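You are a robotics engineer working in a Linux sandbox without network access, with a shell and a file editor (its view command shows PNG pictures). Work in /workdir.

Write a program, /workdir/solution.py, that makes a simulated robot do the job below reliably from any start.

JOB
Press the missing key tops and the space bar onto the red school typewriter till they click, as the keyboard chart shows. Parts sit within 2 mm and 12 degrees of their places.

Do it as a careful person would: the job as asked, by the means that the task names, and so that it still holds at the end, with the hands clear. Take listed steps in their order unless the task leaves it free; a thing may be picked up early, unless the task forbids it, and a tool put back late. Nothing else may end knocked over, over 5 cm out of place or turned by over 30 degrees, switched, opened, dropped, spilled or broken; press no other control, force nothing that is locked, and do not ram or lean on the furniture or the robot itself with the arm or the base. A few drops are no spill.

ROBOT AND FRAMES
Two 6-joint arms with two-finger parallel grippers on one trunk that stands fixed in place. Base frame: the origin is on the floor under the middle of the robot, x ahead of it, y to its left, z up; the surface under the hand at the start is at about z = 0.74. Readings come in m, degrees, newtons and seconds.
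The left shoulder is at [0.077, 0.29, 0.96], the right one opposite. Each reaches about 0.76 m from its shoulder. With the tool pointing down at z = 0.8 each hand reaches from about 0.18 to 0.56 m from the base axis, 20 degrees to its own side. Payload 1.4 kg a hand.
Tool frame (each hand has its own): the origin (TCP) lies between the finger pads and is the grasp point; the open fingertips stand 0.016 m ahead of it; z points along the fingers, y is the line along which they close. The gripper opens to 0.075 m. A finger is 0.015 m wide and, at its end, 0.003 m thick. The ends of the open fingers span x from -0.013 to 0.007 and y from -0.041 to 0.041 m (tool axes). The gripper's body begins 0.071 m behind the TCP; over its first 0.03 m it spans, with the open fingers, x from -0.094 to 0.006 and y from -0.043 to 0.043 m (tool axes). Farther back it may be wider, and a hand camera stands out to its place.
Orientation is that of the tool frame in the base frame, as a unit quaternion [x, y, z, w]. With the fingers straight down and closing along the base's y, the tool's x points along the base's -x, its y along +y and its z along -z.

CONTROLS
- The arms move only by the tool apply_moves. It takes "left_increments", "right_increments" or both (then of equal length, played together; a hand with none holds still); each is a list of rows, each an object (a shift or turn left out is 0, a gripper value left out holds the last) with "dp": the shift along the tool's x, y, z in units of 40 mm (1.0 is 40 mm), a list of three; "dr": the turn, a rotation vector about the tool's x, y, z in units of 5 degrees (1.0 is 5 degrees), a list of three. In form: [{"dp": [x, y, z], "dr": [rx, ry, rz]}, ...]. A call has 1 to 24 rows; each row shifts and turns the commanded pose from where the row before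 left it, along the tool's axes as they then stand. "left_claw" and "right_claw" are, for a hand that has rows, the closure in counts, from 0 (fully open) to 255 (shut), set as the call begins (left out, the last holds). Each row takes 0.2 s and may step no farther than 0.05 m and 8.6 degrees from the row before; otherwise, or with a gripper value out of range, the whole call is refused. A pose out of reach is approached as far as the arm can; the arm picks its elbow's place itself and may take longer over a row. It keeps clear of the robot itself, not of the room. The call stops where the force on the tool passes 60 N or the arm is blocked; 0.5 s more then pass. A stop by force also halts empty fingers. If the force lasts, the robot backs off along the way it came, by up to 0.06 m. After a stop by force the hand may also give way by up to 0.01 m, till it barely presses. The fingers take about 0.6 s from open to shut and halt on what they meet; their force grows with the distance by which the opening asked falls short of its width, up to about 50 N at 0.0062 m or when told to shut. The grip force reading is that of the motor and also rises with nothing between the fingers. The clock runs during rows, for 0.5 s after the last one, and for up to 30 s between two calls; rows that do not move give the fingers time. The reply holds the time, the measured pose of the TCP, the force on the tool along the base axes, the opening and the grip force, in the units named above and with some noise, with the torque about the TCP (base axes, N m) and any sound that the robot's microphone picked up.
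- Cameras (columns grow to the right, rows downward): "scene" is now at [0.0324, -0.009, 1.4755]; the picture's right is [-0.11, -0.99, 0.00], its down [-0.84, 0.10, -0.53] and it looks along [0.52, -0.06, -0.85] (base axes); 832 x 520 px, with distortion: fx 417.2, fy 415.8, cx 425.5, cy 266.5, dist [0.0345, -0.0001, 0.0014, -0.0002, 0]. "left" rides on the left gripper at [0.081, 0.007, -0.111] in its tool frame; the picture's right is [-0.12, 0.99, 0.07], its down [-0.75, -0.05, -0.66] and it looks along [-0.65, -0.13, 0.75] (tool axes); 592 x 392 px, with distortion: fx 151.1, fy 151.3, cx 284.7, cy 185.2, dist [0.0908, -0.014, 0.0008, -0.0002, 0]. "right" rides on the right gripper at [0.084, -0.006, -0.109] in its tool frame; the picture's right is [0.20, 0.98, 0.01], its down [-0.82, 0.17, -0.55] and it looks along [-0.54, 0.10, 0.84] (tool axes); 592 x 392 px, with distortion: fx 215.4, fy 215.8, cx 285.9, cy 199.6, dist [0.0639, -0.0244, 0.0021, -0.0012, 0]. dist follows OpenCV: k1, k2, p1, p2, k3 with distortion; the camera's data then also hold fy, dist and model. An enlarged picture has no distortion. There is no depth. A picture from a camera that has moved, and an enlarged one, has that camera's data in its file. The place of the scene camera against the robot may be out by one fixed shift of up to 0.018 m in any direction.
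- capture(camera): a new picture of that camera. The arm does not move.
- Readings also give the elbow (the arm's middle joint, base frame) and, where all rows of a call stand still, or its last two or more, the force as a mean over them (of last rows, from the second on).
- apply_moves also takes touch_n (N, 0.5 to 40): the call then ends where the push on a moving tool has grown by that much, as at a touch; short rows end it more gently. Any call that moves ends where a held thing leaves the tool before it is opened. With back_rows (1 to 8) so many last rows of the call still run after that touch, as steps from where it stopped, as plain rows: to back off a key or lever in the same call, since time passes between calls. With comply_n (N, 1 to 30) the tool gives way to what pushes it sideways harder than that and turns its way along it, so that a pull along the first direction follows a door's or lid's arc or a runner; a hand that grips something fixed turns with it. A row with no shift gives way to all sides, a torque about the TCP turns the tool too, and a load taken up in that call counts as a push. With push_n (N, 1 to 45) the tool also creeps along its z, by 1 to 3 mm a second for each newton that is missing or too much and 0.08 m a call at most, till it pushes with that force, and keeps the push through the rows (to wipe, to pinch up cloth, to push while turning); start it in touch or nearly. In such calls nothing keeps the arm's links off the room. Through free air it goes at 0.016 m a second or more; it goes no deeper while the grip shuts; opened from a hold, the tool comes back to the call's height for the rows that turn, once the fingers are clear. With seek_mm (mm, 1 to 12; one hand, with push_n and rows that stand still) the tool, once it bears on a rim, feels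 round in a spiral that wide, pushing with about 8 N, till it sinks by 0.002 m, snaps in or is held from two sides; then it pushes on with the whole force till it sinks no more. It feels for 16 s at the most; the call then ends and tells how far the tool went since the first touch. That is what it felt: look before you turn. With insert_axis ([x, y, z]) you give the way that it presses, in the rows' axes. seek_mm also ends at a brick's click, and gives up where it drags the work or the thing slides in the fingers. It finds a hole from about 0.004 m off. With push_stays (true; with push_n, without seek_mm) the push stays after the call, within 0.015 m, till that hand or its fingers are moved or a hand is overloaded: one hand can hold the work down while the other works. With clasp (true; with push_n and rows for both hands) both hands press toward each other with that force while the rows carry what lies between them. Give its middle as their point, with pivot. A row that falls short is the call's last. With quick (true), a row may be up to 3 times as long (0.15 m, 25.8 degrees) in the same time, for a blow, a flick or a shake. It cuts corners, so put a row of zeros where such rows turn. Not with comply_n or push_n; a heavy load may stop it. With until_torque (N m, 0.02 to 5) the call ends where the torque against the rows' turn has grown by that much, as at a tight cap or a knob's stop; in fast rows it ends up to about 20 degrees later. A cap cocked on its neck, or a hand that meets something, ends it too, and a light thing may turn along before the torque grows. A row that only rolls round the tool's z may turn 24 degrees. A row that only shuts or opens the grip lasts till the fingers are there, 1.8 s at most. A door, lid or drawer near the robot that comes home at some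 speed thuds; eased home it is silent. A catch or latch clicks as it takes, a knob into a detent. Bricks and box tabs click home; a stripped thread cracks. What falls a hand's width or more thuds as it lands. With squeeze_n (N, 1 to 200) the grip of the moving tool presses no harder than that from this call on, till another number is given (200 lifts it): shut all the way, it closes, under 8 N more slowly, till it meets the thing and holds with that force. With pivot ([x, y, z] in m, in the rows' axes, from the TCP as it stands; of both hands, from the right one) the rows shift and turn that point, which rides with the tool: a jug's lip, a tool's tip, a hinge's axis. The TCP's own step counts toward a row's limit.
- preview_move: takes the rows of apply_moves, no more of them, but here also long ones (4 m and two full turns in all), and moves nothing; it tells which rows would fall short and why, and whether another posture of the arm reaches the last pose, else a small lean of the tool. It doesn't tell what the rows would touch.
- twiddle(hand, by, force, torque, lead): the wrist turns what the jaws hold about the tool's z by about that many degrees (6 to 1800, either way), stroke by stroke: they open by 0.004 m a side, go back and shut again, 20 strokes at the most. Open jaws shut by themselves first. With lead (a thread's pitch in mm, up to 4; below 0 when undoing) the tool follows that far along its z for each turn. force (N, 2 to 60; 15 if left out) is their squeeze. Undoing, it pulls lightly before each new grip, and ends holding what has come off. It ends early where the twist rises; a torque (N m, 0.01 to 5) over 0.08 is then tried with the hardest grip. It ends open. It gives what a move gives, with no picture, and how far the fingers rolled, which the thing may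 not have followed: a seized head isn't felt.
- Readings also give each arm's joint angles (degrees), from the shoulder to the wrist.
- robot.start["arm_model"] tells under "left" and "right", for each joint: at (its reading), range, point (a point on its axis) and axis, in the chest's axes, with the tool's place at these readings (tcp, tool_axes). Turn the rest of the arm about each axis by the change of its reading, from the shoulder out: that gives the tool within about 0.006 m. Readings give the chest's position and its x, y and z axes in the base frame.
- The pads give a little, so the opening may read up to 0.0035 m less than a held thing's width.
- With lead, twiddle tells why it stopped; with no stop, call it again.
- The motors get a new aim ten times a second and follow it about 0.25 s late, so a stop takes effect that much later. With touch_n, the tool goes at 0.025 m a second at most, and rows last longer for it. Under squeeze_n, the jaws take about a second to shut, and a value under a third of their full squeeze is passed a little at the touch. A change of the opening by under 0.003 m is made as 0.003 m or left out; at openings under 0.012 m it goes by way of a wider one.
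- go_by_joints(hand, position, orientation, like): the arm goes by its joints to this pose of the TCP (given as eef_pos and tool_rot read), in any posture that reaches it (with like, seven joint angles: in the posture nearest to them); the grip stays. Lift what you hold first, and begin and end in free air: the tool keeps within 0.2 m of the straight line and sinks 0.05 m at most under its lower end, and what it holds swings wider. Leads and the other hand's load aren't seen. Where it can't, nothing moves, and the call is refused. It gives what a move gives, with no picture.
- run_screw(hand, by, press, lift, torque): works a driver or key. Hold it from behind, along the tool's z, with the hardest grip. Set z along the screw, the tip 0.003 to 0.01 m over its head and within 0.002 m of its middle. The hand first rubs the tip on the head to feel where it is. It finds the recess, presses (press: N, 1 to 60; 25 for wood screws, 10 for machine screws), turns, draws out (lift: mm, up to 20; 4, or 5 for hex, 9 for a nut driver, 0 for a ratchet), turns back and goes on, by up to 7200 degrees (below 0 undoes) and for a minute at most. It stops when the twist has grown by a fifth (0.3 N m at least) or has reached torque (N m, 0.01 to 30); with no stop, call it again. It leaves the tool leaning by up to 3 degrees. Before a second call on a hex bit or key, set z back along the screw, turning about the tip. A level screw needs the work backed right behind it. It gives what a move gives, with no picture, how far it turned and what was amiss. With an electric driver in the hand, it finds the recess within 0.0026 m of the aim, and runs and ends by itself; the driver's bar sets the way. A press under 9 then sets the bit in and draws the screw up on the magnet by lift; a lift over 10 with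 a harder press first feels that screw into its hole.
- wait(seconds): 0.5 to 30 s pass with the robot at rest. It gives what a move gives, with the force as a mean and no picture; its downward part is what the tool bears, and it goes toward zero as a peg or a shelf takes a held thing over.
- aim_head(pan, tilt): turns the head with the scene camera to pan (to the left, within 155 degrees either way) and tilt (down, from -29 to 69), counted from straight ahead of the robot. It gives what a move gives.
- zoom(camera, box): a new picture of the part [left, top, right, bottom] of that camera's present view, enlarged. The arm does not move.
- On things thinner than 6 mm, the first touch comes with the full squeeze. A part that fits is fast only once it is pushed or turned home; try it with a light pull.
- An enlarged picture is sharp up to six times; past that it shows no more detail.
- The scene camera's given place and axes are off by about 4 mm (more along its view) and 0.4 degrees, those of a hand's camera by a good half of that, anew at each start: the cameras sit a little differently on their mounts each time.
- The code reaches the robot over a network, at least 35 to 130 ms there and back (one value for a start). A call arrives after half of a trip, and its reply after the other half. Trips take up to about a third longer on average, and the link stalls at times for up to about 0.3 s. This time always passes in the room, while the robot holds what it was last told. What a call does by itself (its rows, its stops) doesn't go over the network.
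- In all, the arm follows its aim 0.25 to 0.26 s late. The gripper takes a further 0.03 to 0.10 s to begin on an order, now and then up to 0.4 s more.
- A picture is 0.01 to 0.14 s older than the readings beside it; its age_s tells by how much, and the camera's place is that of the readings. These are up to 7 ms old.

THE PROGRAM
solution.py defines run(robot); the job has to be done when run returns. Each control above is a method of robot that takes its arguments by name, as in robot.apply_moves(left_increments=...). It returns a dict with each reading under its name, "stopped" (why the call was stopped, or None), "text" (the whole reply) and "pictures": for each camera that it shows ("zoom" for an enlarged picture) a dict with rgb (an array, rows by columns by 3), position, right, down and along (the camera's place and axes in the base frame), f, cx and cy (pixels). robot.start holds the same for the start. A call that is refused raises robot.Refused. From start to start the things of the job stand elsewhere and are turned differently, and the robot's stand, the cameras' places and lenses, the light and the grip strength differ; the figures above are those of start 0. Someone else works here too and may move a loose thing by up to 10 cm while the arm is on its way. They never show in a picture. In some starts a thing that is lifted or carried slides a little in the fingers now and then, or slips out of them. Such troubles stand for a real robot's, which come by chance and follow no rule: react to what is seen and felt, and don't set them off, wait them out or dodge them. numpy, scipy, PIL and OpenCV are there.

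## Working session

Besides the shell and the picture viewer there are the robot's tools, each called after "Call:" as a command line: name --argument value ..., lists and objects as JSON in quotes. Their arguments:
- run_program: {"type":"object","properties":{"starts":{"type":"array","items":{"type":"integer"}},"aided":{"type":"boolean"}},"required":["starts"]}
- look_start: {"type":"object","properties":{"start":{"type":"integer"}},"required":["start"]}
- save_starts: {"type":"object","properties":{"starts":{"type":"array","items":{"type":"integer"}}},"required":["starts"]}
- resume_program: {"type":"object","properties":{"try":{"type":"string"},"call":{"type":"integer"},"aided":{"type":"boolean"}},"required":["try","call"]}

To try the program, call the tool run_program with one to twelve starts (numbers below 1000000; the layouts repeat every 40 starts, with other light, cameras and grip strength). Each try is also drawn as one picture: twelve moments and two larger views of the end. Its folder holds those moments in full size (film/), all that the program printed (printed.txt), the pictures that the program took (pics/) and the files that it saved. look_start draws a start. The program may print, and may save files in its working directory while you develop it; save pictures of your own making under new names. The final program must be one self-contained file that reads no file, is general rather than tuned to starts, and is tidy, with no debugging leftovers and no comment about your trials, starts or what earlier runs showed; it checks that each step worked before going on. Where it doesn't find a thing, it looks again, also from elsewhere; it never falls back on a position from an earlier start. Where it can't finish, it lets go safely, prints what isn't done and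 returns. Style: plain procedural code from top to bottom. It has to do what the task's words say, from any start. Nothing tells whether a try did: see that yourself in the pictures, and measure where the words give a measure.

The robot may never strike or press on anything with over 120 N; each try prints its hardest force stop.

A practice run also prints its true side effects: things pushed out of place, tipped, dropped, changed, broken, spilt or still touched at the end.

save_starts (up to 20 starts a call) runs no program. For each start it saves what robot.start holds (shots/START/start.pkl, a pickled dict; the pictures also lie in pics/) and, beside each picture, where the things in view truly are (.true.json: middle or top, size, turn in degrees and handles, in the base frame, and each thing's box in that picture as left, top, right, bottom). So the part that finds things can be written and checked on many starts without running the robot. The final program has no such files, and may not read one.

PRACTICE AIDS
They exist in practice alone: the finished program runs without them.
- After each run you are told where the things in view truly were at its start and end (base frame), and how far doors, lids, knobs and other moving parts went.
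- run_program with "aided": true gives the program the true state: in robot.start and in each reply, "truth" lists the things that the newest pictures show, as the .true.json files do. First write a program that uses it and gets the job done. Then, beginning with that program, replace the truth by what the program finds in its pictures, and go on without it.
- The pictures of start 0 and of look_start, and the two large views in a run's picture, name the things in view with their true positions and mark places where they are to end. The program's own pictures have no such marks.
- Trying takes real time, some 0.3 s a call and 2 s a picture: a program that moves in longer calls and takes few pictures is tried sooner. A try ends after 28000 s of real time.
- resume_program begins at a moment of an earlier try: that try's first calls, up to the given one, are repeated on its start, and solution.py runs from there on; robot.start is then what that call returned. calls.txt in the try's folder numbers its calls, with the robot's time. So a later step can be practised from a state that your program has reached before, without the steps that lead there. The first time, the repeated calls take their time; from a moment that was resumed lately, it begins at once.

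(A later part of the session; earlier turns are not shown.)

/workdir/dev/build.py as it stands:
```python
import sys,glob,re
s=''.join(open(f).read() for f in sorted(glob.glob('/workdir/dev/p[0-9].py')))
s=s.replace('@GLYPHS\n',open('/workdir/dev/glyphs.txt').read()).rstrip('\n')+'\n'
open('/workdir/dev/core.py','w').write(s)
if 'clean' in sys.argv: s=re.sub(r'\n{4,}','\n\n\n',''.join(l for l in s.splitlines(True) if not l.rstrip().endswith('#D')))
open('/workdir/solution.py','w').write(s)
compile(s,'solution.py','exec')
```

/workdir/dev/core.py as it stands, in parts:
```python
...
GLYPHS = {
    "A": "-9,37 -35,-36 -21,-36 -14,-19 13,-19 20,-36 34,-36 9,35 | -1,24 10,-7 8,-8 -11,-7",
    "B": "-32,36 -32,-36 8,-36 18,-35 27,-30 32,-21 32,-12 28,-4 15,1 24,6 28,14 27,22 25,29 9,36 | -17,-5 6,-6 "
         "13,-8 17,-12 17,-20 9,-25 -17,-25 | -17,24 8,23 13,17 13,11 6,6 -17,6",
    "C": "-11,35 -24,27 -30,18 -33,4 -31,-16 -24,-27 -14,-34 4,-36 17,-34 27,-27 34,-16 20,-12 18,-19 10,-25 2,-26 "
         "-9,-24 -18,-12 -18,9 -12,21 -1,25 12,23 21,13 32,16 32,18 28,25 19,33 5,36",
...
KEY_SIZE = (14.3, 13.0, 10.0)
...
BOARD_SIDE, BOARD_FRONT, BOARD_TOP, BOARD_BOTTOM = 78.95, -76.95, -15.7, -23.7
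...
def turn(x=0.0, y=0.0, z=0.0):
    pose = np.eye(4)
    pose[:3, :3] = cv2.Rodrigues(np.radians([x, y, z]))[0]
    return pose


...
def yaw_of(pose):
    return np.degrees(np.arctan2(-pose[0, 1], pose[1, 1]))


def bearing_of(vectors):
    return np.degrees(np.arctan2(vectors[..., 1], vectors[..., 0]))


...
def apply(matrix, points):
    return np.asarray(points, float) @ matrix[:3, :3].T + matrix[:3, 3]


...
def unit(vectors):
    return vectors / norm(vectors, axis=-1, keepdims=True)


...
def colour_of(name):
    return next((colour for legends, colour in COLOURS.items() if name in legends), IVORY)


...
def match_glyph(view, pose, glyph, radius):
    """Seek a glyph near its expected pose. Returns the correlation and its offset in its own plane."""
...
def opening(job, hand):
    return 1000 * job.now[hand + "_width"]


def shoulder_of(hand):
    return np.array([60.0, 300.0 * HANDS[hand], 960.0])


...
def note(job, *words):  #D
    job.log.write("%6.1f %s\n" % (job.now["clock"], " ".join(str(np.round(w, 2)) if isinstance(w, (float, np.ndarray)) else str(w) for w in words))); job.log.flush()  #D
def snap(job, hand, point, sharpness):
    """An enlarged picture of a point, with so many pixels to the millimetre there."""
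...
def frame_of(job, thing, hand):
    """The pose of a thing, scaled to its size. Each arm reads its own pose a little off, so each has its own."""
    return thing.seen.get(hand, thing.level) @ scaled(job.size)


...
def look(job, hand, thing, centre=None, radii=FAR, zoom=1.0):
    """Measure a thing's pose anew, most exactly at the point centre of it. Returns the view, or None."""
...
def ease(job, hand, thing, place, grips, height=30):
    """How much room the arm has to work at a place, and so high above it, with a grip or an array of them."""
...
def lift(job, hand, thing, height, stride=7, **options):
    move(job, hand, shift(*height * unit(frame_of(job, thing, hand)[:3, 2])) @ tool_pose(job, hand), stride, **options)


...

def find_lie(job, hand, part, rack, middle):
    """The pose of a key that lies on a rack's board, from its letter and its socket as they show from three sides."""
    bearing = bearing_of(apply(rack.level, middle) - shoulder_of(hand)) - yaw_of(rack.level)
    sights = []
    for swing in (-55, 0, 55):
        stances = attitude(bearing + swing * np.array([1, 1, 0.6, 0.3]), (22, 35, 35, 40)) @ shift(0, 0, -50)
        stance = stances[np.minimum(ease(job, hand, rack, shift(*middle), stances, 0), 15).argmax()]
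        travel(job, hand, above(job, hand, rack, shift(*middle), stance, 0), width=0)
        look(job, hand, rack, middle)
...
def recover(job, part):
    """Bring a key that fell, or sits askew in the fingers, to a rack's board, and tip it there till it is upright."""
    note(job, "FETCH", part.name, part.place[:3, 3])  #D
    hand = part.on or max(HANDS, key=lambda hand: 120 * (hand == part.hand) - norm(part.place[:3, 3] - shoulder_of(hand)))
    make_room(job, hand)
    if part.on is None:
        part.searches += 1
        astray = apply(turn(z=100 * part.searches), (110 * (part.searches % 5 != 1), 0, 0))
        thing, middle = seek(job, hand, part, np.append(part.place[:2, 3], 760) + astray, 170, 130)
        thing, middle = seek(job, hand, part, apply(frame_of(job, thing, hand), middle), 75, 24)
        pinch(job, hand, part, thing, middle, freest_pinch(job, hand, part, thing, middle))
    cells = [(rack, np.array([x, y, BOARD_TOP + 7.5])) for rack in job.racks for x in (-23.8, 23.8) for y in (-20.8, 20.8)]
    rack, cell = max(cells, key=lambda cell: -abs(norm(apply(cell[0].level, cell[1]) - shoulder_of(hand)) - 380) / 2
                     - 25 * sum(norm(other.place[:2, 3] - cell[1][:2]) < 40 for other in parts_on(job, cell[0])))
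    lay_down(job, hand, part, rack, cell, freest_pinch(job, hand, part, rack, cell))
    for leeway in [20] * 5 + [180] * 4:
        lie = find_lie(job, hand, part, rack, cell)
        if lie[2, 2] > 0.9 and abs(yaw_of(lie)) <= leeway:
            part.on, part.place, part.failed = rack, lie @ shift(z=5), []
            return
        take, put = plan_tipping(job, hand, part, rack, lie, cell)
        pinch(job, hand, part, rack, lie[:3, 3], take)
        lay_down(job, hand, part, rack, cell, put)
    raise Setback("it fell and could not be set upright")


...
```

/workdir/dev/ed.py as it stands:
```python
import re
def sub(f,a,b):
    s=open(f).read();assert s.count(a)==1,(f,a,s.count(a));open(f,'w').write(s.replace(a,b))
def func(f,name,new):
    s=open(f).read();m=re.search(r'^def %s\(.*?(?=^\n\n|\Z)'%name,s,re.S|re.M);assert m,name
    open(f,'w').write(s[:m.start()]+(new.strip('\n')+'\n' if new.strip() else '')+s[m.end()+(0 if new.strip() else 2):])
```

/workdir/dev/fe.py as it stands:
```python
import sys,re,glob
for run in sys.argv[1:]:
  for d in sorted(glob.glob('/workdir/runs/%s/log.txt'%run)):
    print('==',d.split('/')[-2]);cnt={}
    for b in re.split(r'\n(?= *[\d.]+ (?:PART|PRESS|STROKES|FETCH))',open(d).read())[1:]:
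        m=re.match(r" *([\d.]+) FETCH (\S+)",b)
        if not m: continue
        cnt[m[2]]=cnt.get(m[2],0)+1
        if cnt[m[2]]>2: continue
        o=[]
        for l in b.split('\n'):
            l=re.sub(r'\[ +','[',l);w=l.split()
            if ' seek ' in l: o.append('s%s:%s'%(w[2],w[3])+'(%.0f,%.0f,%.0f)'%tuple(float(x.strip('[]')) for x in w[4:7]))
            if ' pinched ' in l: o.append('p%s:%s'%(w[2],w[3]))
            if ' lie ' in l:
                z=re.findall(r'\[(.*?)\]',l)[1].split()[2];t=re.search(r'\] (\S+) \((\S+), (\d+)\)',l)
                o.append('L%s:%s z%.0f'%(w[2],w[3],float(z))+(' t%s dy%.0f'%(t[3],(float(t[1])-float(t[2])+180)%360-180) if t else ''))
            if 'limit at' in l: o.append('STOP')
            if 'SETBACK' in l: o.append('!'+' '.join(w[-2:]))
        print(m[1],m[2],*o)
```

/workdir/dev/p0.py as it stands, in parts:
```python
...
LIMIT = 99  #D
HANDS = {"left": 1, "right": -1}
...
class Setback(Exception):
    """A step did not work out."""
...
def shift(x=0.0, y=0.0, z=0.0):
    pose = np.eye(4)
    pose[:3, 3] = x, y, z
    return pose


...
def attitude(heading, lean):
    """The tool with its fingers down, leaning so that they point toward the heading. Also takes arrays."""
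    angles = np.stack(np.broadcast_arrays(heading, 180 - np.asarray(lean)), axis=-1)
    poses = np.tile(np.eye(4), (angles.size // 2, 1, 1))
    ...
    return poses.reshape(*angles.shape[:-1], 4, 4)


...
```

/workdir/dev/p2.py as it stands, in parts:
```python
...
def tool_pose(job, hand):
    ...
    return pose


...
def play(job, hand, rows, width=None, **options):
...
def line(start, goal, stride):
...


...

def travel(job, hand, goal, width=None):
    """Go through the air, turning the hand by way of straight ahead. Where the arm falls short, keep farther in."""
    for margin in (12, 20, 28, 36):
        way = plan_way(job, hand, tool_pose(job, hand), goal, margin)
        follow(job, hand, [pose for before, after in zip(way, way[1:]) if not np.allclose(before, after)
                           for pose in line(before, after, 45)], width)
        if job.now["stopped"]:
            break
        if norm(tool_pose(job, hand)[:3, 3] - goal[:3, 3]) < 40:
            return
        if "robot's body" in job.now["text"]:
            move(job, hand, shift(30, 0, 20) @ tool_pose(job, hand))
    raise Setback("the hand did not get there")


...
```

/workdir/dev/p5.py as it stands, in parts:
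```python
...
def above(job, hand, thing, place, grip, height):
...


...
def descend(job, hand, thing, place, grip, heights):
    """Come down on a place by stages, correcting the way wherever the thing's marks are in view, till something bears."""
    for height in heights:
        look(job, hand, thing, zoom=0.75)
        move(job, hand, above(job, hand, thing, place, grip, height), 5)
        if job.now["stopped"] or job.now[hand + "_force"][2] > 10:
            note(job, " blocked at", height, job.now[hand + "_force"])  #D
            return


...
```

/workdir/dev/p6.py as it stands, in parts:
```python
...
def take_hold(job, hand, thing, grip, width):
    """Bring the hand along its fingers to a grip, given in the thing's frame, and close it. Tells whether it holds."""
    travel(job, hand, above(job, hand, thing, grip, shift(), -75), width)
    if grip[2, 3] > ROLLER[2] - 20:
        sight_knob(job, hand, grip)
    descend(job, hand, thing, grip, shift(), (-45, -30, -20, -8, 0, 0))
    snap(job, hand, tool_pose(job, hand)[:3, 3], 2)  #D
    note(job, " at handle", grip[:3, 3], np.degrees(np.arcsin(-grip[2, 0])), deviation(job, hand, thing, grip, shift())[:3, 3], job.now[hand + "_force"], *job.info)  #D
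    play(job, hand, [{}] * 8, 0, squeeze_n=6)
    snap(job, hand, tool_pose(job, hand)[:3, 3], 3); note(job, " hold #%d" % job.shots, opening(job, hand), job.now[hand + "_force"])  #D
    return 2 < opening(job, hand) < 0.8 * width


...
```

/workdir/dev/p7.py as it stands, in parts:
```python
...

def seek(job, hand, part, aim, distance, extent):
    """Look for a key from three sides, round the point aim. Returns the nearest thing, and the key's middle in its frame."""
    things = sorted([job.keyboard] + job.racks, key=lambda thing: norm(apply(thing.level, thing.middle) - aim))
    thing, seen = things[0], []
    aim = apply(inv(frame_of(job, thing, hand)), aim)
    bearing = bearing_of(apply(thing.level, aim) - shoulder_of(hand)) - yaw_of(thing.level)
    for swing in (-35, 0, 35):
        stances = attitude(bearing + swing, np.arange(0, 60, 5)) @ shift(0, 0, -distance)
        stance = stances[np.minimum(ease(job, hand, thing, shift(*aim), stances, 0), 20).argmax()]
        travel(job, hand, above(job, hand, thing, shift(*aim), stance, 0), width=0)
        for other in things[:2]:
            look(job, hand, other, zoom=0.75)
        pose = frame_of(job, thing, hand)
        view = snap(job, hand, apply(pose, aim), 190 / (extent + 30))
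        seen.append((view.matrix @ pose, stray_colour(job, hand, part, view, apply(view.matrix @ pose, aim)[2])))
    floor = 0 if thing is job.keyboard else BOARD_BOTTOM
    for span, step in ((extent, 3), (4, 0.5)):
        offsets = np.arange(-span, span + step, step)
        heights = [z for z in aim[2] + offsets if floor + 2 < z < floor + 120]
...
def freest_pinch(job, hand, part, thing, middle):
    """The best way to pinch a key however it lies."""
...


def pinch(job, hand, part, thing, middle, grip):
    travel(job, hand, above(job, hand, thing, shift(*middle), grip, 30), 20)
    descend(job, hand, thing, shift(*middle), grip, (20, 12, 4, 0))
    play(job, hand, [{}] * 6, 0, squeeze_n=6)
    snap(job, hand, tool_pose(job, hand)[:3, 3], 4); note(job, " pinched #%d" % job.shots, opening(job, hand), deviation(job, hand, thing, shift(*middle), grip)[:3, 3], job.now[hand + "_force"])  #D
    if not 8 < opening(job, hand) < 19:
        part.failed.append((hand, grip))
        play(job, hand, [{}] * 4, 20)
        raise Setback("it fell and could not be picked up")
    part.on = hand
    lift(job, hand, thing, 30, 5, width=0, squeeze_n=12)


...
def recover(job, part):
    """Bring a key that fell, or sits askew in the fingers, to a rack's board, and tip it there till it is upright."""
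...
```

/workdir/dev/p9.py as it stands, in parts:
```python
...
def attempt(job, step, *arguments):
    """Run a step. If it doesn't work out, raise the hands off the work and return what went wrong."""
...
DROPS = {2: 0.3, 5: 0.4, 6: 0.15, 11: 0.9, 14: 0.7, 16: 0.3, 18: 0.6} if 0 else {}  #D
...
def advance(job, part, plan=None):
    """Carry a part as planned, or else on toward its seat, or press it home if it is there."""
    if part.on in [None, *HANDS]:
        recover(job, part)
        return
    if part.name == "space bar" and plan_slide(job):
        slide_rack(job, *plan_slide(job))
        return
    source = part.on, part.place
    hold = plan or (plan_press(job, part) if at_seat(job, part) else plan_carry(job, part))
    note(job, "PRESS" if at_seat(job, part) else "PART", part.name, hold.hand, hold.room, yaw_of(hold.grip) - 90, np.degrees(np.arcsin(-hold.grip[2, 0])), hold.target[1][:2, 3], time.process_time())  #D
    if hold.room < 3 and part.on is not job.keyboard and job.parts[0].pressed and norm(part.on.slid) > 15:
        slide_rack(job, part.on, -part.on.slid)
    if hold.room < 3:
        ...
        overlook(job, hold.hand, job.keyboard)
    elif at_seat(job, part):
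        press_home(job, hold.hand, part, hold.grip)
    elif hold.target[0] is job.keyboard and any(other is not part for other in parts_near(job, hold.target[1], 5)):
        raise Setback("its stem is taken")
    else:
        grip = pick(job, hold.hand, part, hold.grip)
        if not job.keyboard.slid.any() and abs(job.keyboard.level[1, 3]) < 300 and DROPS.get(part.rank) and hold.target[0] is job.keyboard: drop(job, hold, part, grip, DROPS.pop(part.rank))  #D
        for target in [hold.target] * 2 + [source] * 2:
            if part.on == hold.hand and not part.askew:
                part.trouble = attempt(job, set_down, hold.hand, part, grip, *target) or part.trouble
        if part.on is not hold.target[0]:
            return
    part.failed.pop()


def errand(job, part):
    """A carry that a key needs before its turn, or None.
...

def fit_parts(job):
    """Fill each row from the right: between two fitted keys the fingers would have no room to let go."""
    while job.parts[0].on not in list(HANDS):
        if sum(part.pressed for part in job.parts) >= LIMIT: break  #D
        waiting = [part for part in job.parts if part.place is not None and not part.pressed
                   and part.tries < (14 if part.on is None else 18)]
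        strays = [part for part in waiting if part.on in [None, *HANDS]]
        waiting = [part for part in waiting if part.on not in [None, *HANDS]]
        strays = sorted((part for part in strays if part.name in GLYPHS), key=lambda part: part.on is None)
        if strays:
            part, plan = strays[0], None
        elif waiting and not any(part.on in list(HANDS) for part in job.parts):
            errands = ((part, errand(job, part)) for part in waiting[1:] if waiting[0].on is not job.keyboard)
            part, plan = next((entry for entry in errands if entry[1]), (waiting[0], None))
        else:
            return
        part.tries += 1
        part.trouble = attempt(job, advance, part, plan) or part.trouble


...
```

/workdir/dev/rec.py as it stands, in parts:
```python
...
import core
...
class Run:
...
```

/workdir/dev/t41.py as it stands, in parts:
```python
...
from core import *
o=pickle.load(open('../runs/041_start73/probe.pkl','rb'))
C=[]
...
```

```bash
cd /workdir/dev && python3 - <<'EOF'
from ed import *
sub('p5.py','''        if job.now["stopped"] or job.now[hand + "_force"][2] > 10:
''','''        force = np.array(job.now[hand + "_force"])
        if job.now["stopped"] or force[2] > 10 or force @ tool_pose(job, hand)[:3, 2] < -15:
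''')
sub('p6.py','(-45, -30, -20, -8, 0, 0)','(-45, -30, -20, -12, -6, -2, 0)')
sub('p2.py','def travel(job, hand, goal, width=None):','def travel(job, hand, goal, width=None, stride=45):')
sub('p2.py','''for pose in line(before, after, 45)], width)''','''for pose in line(before, after, stride)], width)''')
sub('p7.py','''def seek(job''','''def hover(job, hand, thing, point, stances, width=0):
    """Go slowly to the first of some stances over a point that leaves the arm room, or else to the roomiest."""
    room = np.minimum(ease(job, hand, thing, shift(*point), stances, 0), 18)
    if room.max() < -5:
        raise Setback("it fell out of reach")
    travel(job, hand, above(job, hand, thing, shift(*point), stances[room.argmax()], 0), width, 18)


def seek(job''')
sub('p7.py','''        stances = attitude(bearing + swing, np.arange(0, 60, 5)) @ shift(0, 0, -distance)
        stance = stances[np.minimum(ease(job, hand, thing, shift(*aim), stances, 0), 20).argmax()]
        travel(job, hand, above(job, hand, thing, shift(*aim), stance, 0), width=0)
''','''        hover(job, hand, thing, aim, attitude(bearing + swing, np.arange(0, 60, 5)) @ shift(0, 0, -distance))
''')
sub('p7.py','''    travel(job, hand, above(job, hand, thing, shift(*middle), grip, 30), 20)
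    descend(''','''    part.failed.append((hand, grip))
    hover(job, hand, thing, middle, [shift(z=30) @ grip], 20)
    descend(''')
sub('p7.py','''        part.failed.append((hand, grip))
        play(job, hand, [{}] * 4, 20)
        raise Setback("it fell and could not be picked up")
    part.on = hand
''','''        play(job, hand, [{}] * 4, 20)
        raise Setback("it fell and could not be picked up")
    part.on = hand
    part.failed.pop()
''')
EOF
grep -c FETCH ../runs/0{3[5-9],4}*/log.txt | grep -v ":0" | sed 's#../runs/##;s#/log.txt##' | tr '\n' ' '; python3 fe.py 047_start219 | cut -c1-170 | sed -n 28,100p
```

```text
036_start107:30 036_start43:54 036_start68:14 037_start117:13 037_start46:2 037_start61:6 039_start130:10 039_start136:1 042_start123:14 042_start135:9 042_start138:32 042_start144:73 042_start145:23 042_start146:10 042_start151:20 045_start35:2 047_start177:11 047_start219:33 
```

```bash
cd /workdir/dev && python3 - <<'EOF'
from ed import *
func('p7.py','find_lie','''def fit_lie(part, sights, middle):
    """How well, and in what pose, a key on a rack's board fits some sights of it, by its letter and its socket."""
    faces = [(part.name, shift(z=5)), ("socket", turn(y=180) @ shift(z=5))]
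    rests = [turn(x=angle) for angle in (0, 90, 180, -90)] + [turn(y=angle) for angle in (90, -90)]
    lies = [shift(*middle[:2], BOARD_TOP + abs(rest[2, :3]) @ part.size / 2) @ turn(z=yaw) @ rest
            for rest in rests for yaw in range(0, 360, 10)]
    for radius in (9, 3, 3):
        results = []
        for lie in lies:
            merit, drift = 1e-6, np.zeros(3)
            for (view, pose), (glyph, face) in product(sights, faces):
                ray = unit(apply(inv(pose @ lie @ face), view.eye))
                if ray[2] > 0.3:
                    score, offset = match_glyph(view, pose @ lie @ face, glyph, radius)
                    offset, ray = np.array([offset, ray]) @ (lie @ face)[:3, :3].T
                    weight = max(score - 0.6, 0) ** 3
                    merit, drift = merit + weight, drift + weight * (offset - ray * offset[2] / ray[2])
            results.append((merit, shift(*drift / merit) @ lie))
        merit, best = max(results, key=lambda result: result[0])
        lies = [best @ turn(*yaw * best[2, :3]) for yaw in range(-12, 13, 2)]
    return merit, best


def find_lie(job, hand, keys, rack, middle):
    """Which of some keys lies on a rack's board, and in what pose, as it shows from three sides."""
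    bearing = bearing_of(apply(rack.level, middle) - shoulder_of(hand)) - yaw_of(rack.level)
    sights = []
    for swing in (-55, 0, 55):
        stances = attitude(bearing + swing * np.array([1, 1, 0.6, 0.3]), (22, 35, 35, 40)) @ shift(0, 0, -50)
        hover(job, hand, rack, middle, stances)
        look(job, hand, rack, middle)
        sights.append((snap(job, hand, apply(frame_of(job, rack, hand), middle), 6), frame_of(job, rack, hand)))
    merit, lie, key = max(((*fit_lie(key, sights, middle), key) for key in keys), key=lambda fit: fit[0])
    note(job, " lie #%d" % job.shots, np.cbrt(merit) + 0.6, lie[:3, 3] - middle, lie[:3, 2], yaw_of(rack.level @ lie), *[(t["yaw"], t["tilt"]) for t in job.truth or [] if " %s key" % key.name.lower() in " " + t["name"]], key.name)  #D
    if merit < 0.15 ** 3:
        raise Setback("it fell, and how it lies could not be made out")
    return key, lie
''')
sub('p7.py','''    """Bring a key that fell, or sits askew in the fingers, to a rack's board, and tip it there till it is upright."""
''','''    """Bring a key that fell, or sits askew in the fingers, to a rack's board, and tip it there till it is upright.

    It may turn out to be another key of that colour. Then this one is still missing.
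    """
    twins = [other for other in job.parts[1:] if other is not part and other.on is not job.keyboard
             and colour_of(other.name) == colour_of(part.name)]
    lost_at = part.place
''')
sub('p7.py','''        lie = find_lie(job, hand, part, rack, cell)
        if lie[2, 2] > 0.9 and abs(yaw_of(lie)) <= leeway:
            part.on, part.place, part.failed = rack, lie @ shift(z=5), []
            return
''','''        key, lie = find_lie(job, hand, [part] + twins, rack, cell)
        if lie[2, 2] > 0.9 and abs(yaw_of(lie)) <= leeway:
            part.place = lost_at
            key.on, key.place, key.failed = rack, lie @ shift(z=5), []
            return
''')
EOF
python3 build.py; cat > e35.py <<'EOF'
import glob,re,sys,time
from rec import Run
from core import *
names=list('MNBVCXZLKJHGFDSA')
for d in sys.argv[1:]:
    R=Run(d);cur=None;out=[]
    for l in open('/workdir/runs/%s/log.txt'%d):
        m=re.search(r'FETCH (\w+)',l)
        if m: cur=m[1]
        m=re.search(r' lie #(\d+)',l)
        if m and cur!='SHIFT':
            n=int(m[1]);S=[]
            for k in (n-4,n-2,n):
                p=R.shot[k-1];S.append((R.view(k),p['pose'] if p['pose'] is not None else p['prior']))
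            res=[]
            for c in [cur]+[x for x in names if x!=cur and colour_of(x)==colour_of(cur)]:
                me,lie=fit_lie(SimpleNamespace(name=c,size=KEY_SIZE),S,p['centre']);res.append((np.cbrt(me)+.6,c,lie[2,2]))
            o=max(res[1:])
            out.append('%s%s%.2f/%s%.2f%s'%(cur,'^-v'[1-round(res[0][2])],res[0][0],o[1],o[0],'!!' if o[0]>res[0][0]+1e-6 else ''))
    print(d,*out,flush=True)
EOF
(python3 e35.py 047_start219 042_start135 045_start35 042_start123 > ../tmp/q1.txt & python3 e35.py 042_start146 042_start151 042_start145 > ../tmp/q2.txt; wait); cat ../tmp/q[12].txt
```

```text
047_start219 V-1.12/N0.74 V^1.13/N0.75 V^1.13/M0.83 Z^1.12/A0.81 Z^1.11/A0.71 L-0.69/S1.12!! L-0.64/S1.12!! L-0.68/S1.13!! L-0.66/S1.13!! L-0.69/S1.13!! L-0.72/S1.12!! L-0.65/S1.13!! L-0.68/S1.13!! L-0.70/S1.12!! L-0.67/S1.12!! L-0.67/S1.13!! L-0.67/S1.13!! L-0.65/S1.13!! D-1.03/C0.96 D^1.14/C0.97 D-0.67/C0.69!! D^1.13/C0.92 D^1.14/C0.93 S-1.09/X0.75 S^1.14/L0.69 S^1.15/X0.69 S^1.16/X0.71
042_start135 Mv1.05/V1.05 M-0.97/H0.85 M^1.11/V0.70 A-1.08/Z0.77 A^1.13/Z0.62 A^1.12/Z0.68 V^1.12/N0.81 C^1.10/D0.88 K^1.12/D0.72 J^1.10/F0.76 G^1.13/B0.82 D-1.05/C0.86 D^1.12/C0.93 D^1.13/C0.91
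045_start35 B-1.05/G0.78 B^1.13/G0.81 X-1.05/S1.05 X^1.13/L0.71 X^1.13/L0.74
042_start123 Av1.03/Z1.03 Av1.03/Z1.03 A-1.02/Z0.61 A^1.13/Z0.76
042_start146 M^1.14/F0.69 Vv1.03/N1.03 V-1.06/N0.73 V^1.14/M0.82 C-1.04/K1.04 C^1.14/D0.93 K-1.00/D0.91 K^1.12/D0.75 K^1.12/D0.69 Gv0.76/V0.76 Gv1.04/V1.04 G-1.04/B0.77 G^1.12/B0.80 D^1.11/C0.93 D^1.12/C0.91 Av1.04/Z1.04 A-1.03/Z0.72 A^1.14/Z0.74
042_start151 Mv1.03/V1.03 M-1.03/J0.74 M^1.14/H0.66 M^1.13/V0.68 V^1.12/N0.80 V^1.13/M0.76 C^1.12/D0.93 Kv1.04/D1.04 K-1.06/D0.72 K^1.13/D0.73 G-0.99/B0.87 G^1.14/B0.84 G^1.13/B0.82 D^1.13/C0.94 A-1.00/Z1.00 A^1.14/Z0.78 A^1.14/Z0.64
042_start145 M^1.13/V0.71 M^1.14/F0.71 V^1.11/M0.74 V^1.11/N0.72 C^1.14/D0.91 C^1.13/D0.91 K-0.99/D0.87 K^1.11/D0.78 K^1.11/D0.70 G^1.12/B0.83 D-1.05/C0.86 D^1.12/C0.93 D^1.13/C0.94
```

```bash
cd /workdir && python3 - <<'EOF'
import glob,re,numpy as np
nb=0;nk=0
for f in sorted(glob.glob('runs/0[3-4]*/log.txt')):
    if f[5:8] in('043','046','040','041'): continue
    L=open(f).read().split('\n');cur=None;blk=[];out=[]
    blocks=[]
    for l in L:
        if re.search(r' (PART|PRESS|FETCH|STROKES) ',l): blocks.append([l])
        elif blocks: blocks[-1].append(l)
    for b in blocks:
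        t='\n'.join(b)
        if ' PART space' in b[0]:
            nb+=1
            low=[float(re.search(r'lower \S+ \[([^\]]*)\]',l)[1].split()[2]) for l in b if ' lower ' in l]
            if len(low)>2 or 'slipped' in t or 'socket' in t: out.append('BAR %s %s'%(low[:8],re.findall('SETBACK (.*)',t)[:2]))
        elif ' PART ' in b[0]:
            nk+=1
            h=[re.search(r'held #(\d+) (\S+) \S+ (\S+) \[([^\]]*)\]',l) for l in b if ' held #' in l]
            h=[(m[1],float(m[3]),np.array(m[4].split(),float)[:2]) for m in h if m]
            big=[(n,s,o.tolist()) for n,s,o in h if s>0.66 and np.linalg.norm(o)>2.2]
            if big: out.append('%s %s'%(b[0].split()[2],big[0]))
            if 'slipped' in t: out.append(b[0].split()[2]+' OUT')
    if out: print(f[5:-8],*out,sep=' | ')
print(nb,nk)
EOF
```

```text
030_start107 | X ('273', 0.86, [0.19, -4.37])
030_start81 | L ('1127', 0.78, [-0.21, -6.27])
036_start43 | BAR [] ['it slipped from the fingers'] | SHIFT OUT | J OUT
036_start48 | N ('138', 0.77, [-0.46, -4.84]) | B ('155', 0.84, [0.41, -3.39]) | Z ('219', 0.75, [-0.37, -4.94]) | SHIFT ('235', 0.69, [-0.17, -2.57]) | F ('334', 0.87, [0.51, -4.52])
036_start62 | SHIFT ('61', 0.7, [0.47, -3.31]) | B ('111', 0.79, [0.26, -2.94]) | V ('123', 0.85, [-0.68, -3.26])
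037_start117 | F OUT
037_start41 | K ('219', 0.78, [0.24, -2.96])
037_start43 | M ('145', 0.83, [0.08, -4.1]) | L ('291', 0.84, [-0.52, -3.51]) | S ('422', 0.84, [-0.64, -3.47])
037_start46 | F ('323', 0.69, [0.34, -3.34])
037_start49 | C ('140', 0.83, [-0.05, -3.11])
039_start125 | H ('234', 0.81, [0.63, -4.44])
039_start127 | B ('100', 0.89, [0.13, -3.93])
039_start130 | V ('149', 0.77, [0.0, 3.4])
042_start140 | BAR [2.75, 2.67, 2.8, 2.67, 3.27, 2.41, 3.32, 3.06] [] | B ('133', 0.91, [-0.13, 2.62]) | H ('297', 0.89, [0.07, -3.65])
042_start144 | D ('2312', 0.77, [-0.46, -4.65]) | S ('2379', 0.72, [-0.41, -4.03])
042_start145 | N ('145', 0.73, [-0.31, 2.32]) | B ('163', 0.86, [0.05, -4.02])
042_start150 | A ('132', 0.82, [-0.68, -3.42]) | B ('144', 0.68, [0.06, -5.11])
045_start184 | A ('70', 0.76, [0.08, -5.38])
045_start188 | M ('151', 0.74, [-0.1, 2.25])
045_start35 | L ('322', 0.71, [-0.5, -4.12]) | F ('420', 0.67, [-0.08, 2.58]) | A ('479', 0.79, [6.15, 0.72])
045_start57 | BAR [4.86, 4.13, 1.12] [] | C ('251', 0.77, [5.04, -0.16]) | L ('346', 0.69, [-0.48, -2.6])
047_start137 | BAR [5.75, 5.64, 5.61, 5.54, 4.48, 4.47, 6.44, 6.38] []
047_start177 | BAR [4.43, 3.83, 3.51, 3.27, 0.45] [] | B ('213', 0.71, [-0.54, -3.07]) | G ('400', 0.72, [-0.43, -3.38]) | S OUT
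047_start201 | V ('130', 0.7, [0.15, 4.46])
047_start208 | A ('55', 0.91, [0.51, -5.01]) | M ('135', 0.87, [0.45, -4.28]) | G ('351', 0.71, [-0.37, -3.75]) | F ('369', 0.86, [0.71, -4.63])
189 2263
```

```bash
cd /workdir/dev && python3 - <<'EOF'
from ed import *
sub('p7.py','''def fit_lie(''','''def let_go(job, part):
    """Give up a part that a hand still holds, and leave it on the nearest rack."""
    hand, middle = part.on, np.array([23.8, 20.8, BOARD_TOP + 7.5])
    rack = min(job.racks, key=lambda rack: norm(rack.level[:3, 3] - shoulder_of(hand)))
    grip = freest_pinch(job, hand, part, rack, middle)
    hover(job, hand, rack, middle, [shift(z=45) @ grip])
    descend(job, hand, rack, shift(*middle), grip, range(28, -1, -4))
    part.on, part.place = None, None
    play(job, hand, [{}] * 4, opening(job, hand) + 7)
    lift(job, hand, rack, 30, 4)


def fit_lie(''')
sub('p9.py','''    if part.on in [None, *HANDS]:
        recover(job, part)
        return
''','''    if part.on in list(HANDS) and (part.name not in GLYPHS or part.tries > 18):
        let_go(job, part)
        return
    if part.on in [None, *HANDS]:
        recover(job, part)
        return
''')
func('p9.py','fit_parts','''def fit_parts(job):
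    """Fill each row from the right: between two fitted keys the fingers would have no room to let go."""
    while True:
        if sum(part.pressed for part in job.parts) >= LIMIT: break  #D
        left = [part for part in job.parts if part.place is not None and not part.pressed]
        held = [part for part in left if part.on in list(HANDS)]
        fallen = [part for part in left if part.on is None and part.name in GLYPHS and part.tries < 14]
        waiting = [part for part in left if part.on is not None and part.tries < 18]
        if held and held[0].tries > 21 or not held + fallen + waiting:
            return
        part, plan = (held + fallen + waiting)[0], None
        if not held + fallen and part.on is not job.keyboard:
            errands = ((other, errand(job, other)) for other in waiting[1:])
            part, plan = next((entry for entry in errands if entry[1]), (part, None))
        part.tries += 1
        part.trouble = attempt(job, advance, part, plan) or part.trouble
''')
EOF
python3 build.py; grep -n "DROPS" p9.py | cut -c1-220
```

```text
35:DROPS = {2: 0.3, 5: 0.4, 6: 0.15, 11: 0.9, 14: 0.7, 16: 0.3, 18: 0.6} if 0 else {}  #D
72:        if not job.keyboard.slid.any() and abs(job.keyboard.level[1, 3]) < 300 and DROPS.get(part.rank) and hold.target[0] is job.keyboard: drop(job, hold, part, grip, DROPS.pop(part.rank))  #D
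```

```bash
cd /workdir/dev && python3 - <<'EOF'
from ed import *
sub('p9.py','18: 0.6} if 0 else','18: 0.6} if 1 else')
sub('p9.py','''        for target in [hold.target] * 2''','''        if DROPS and part.rank == 0 and not job.keyboard.slid.any() and -77 < yaw_of(job.keyboard.level) < -60: raise Setback("practice stuck")  #D
        for target in [hold.target] * 2''')
EOF
python3 build.py
```

```text
(no output)
```

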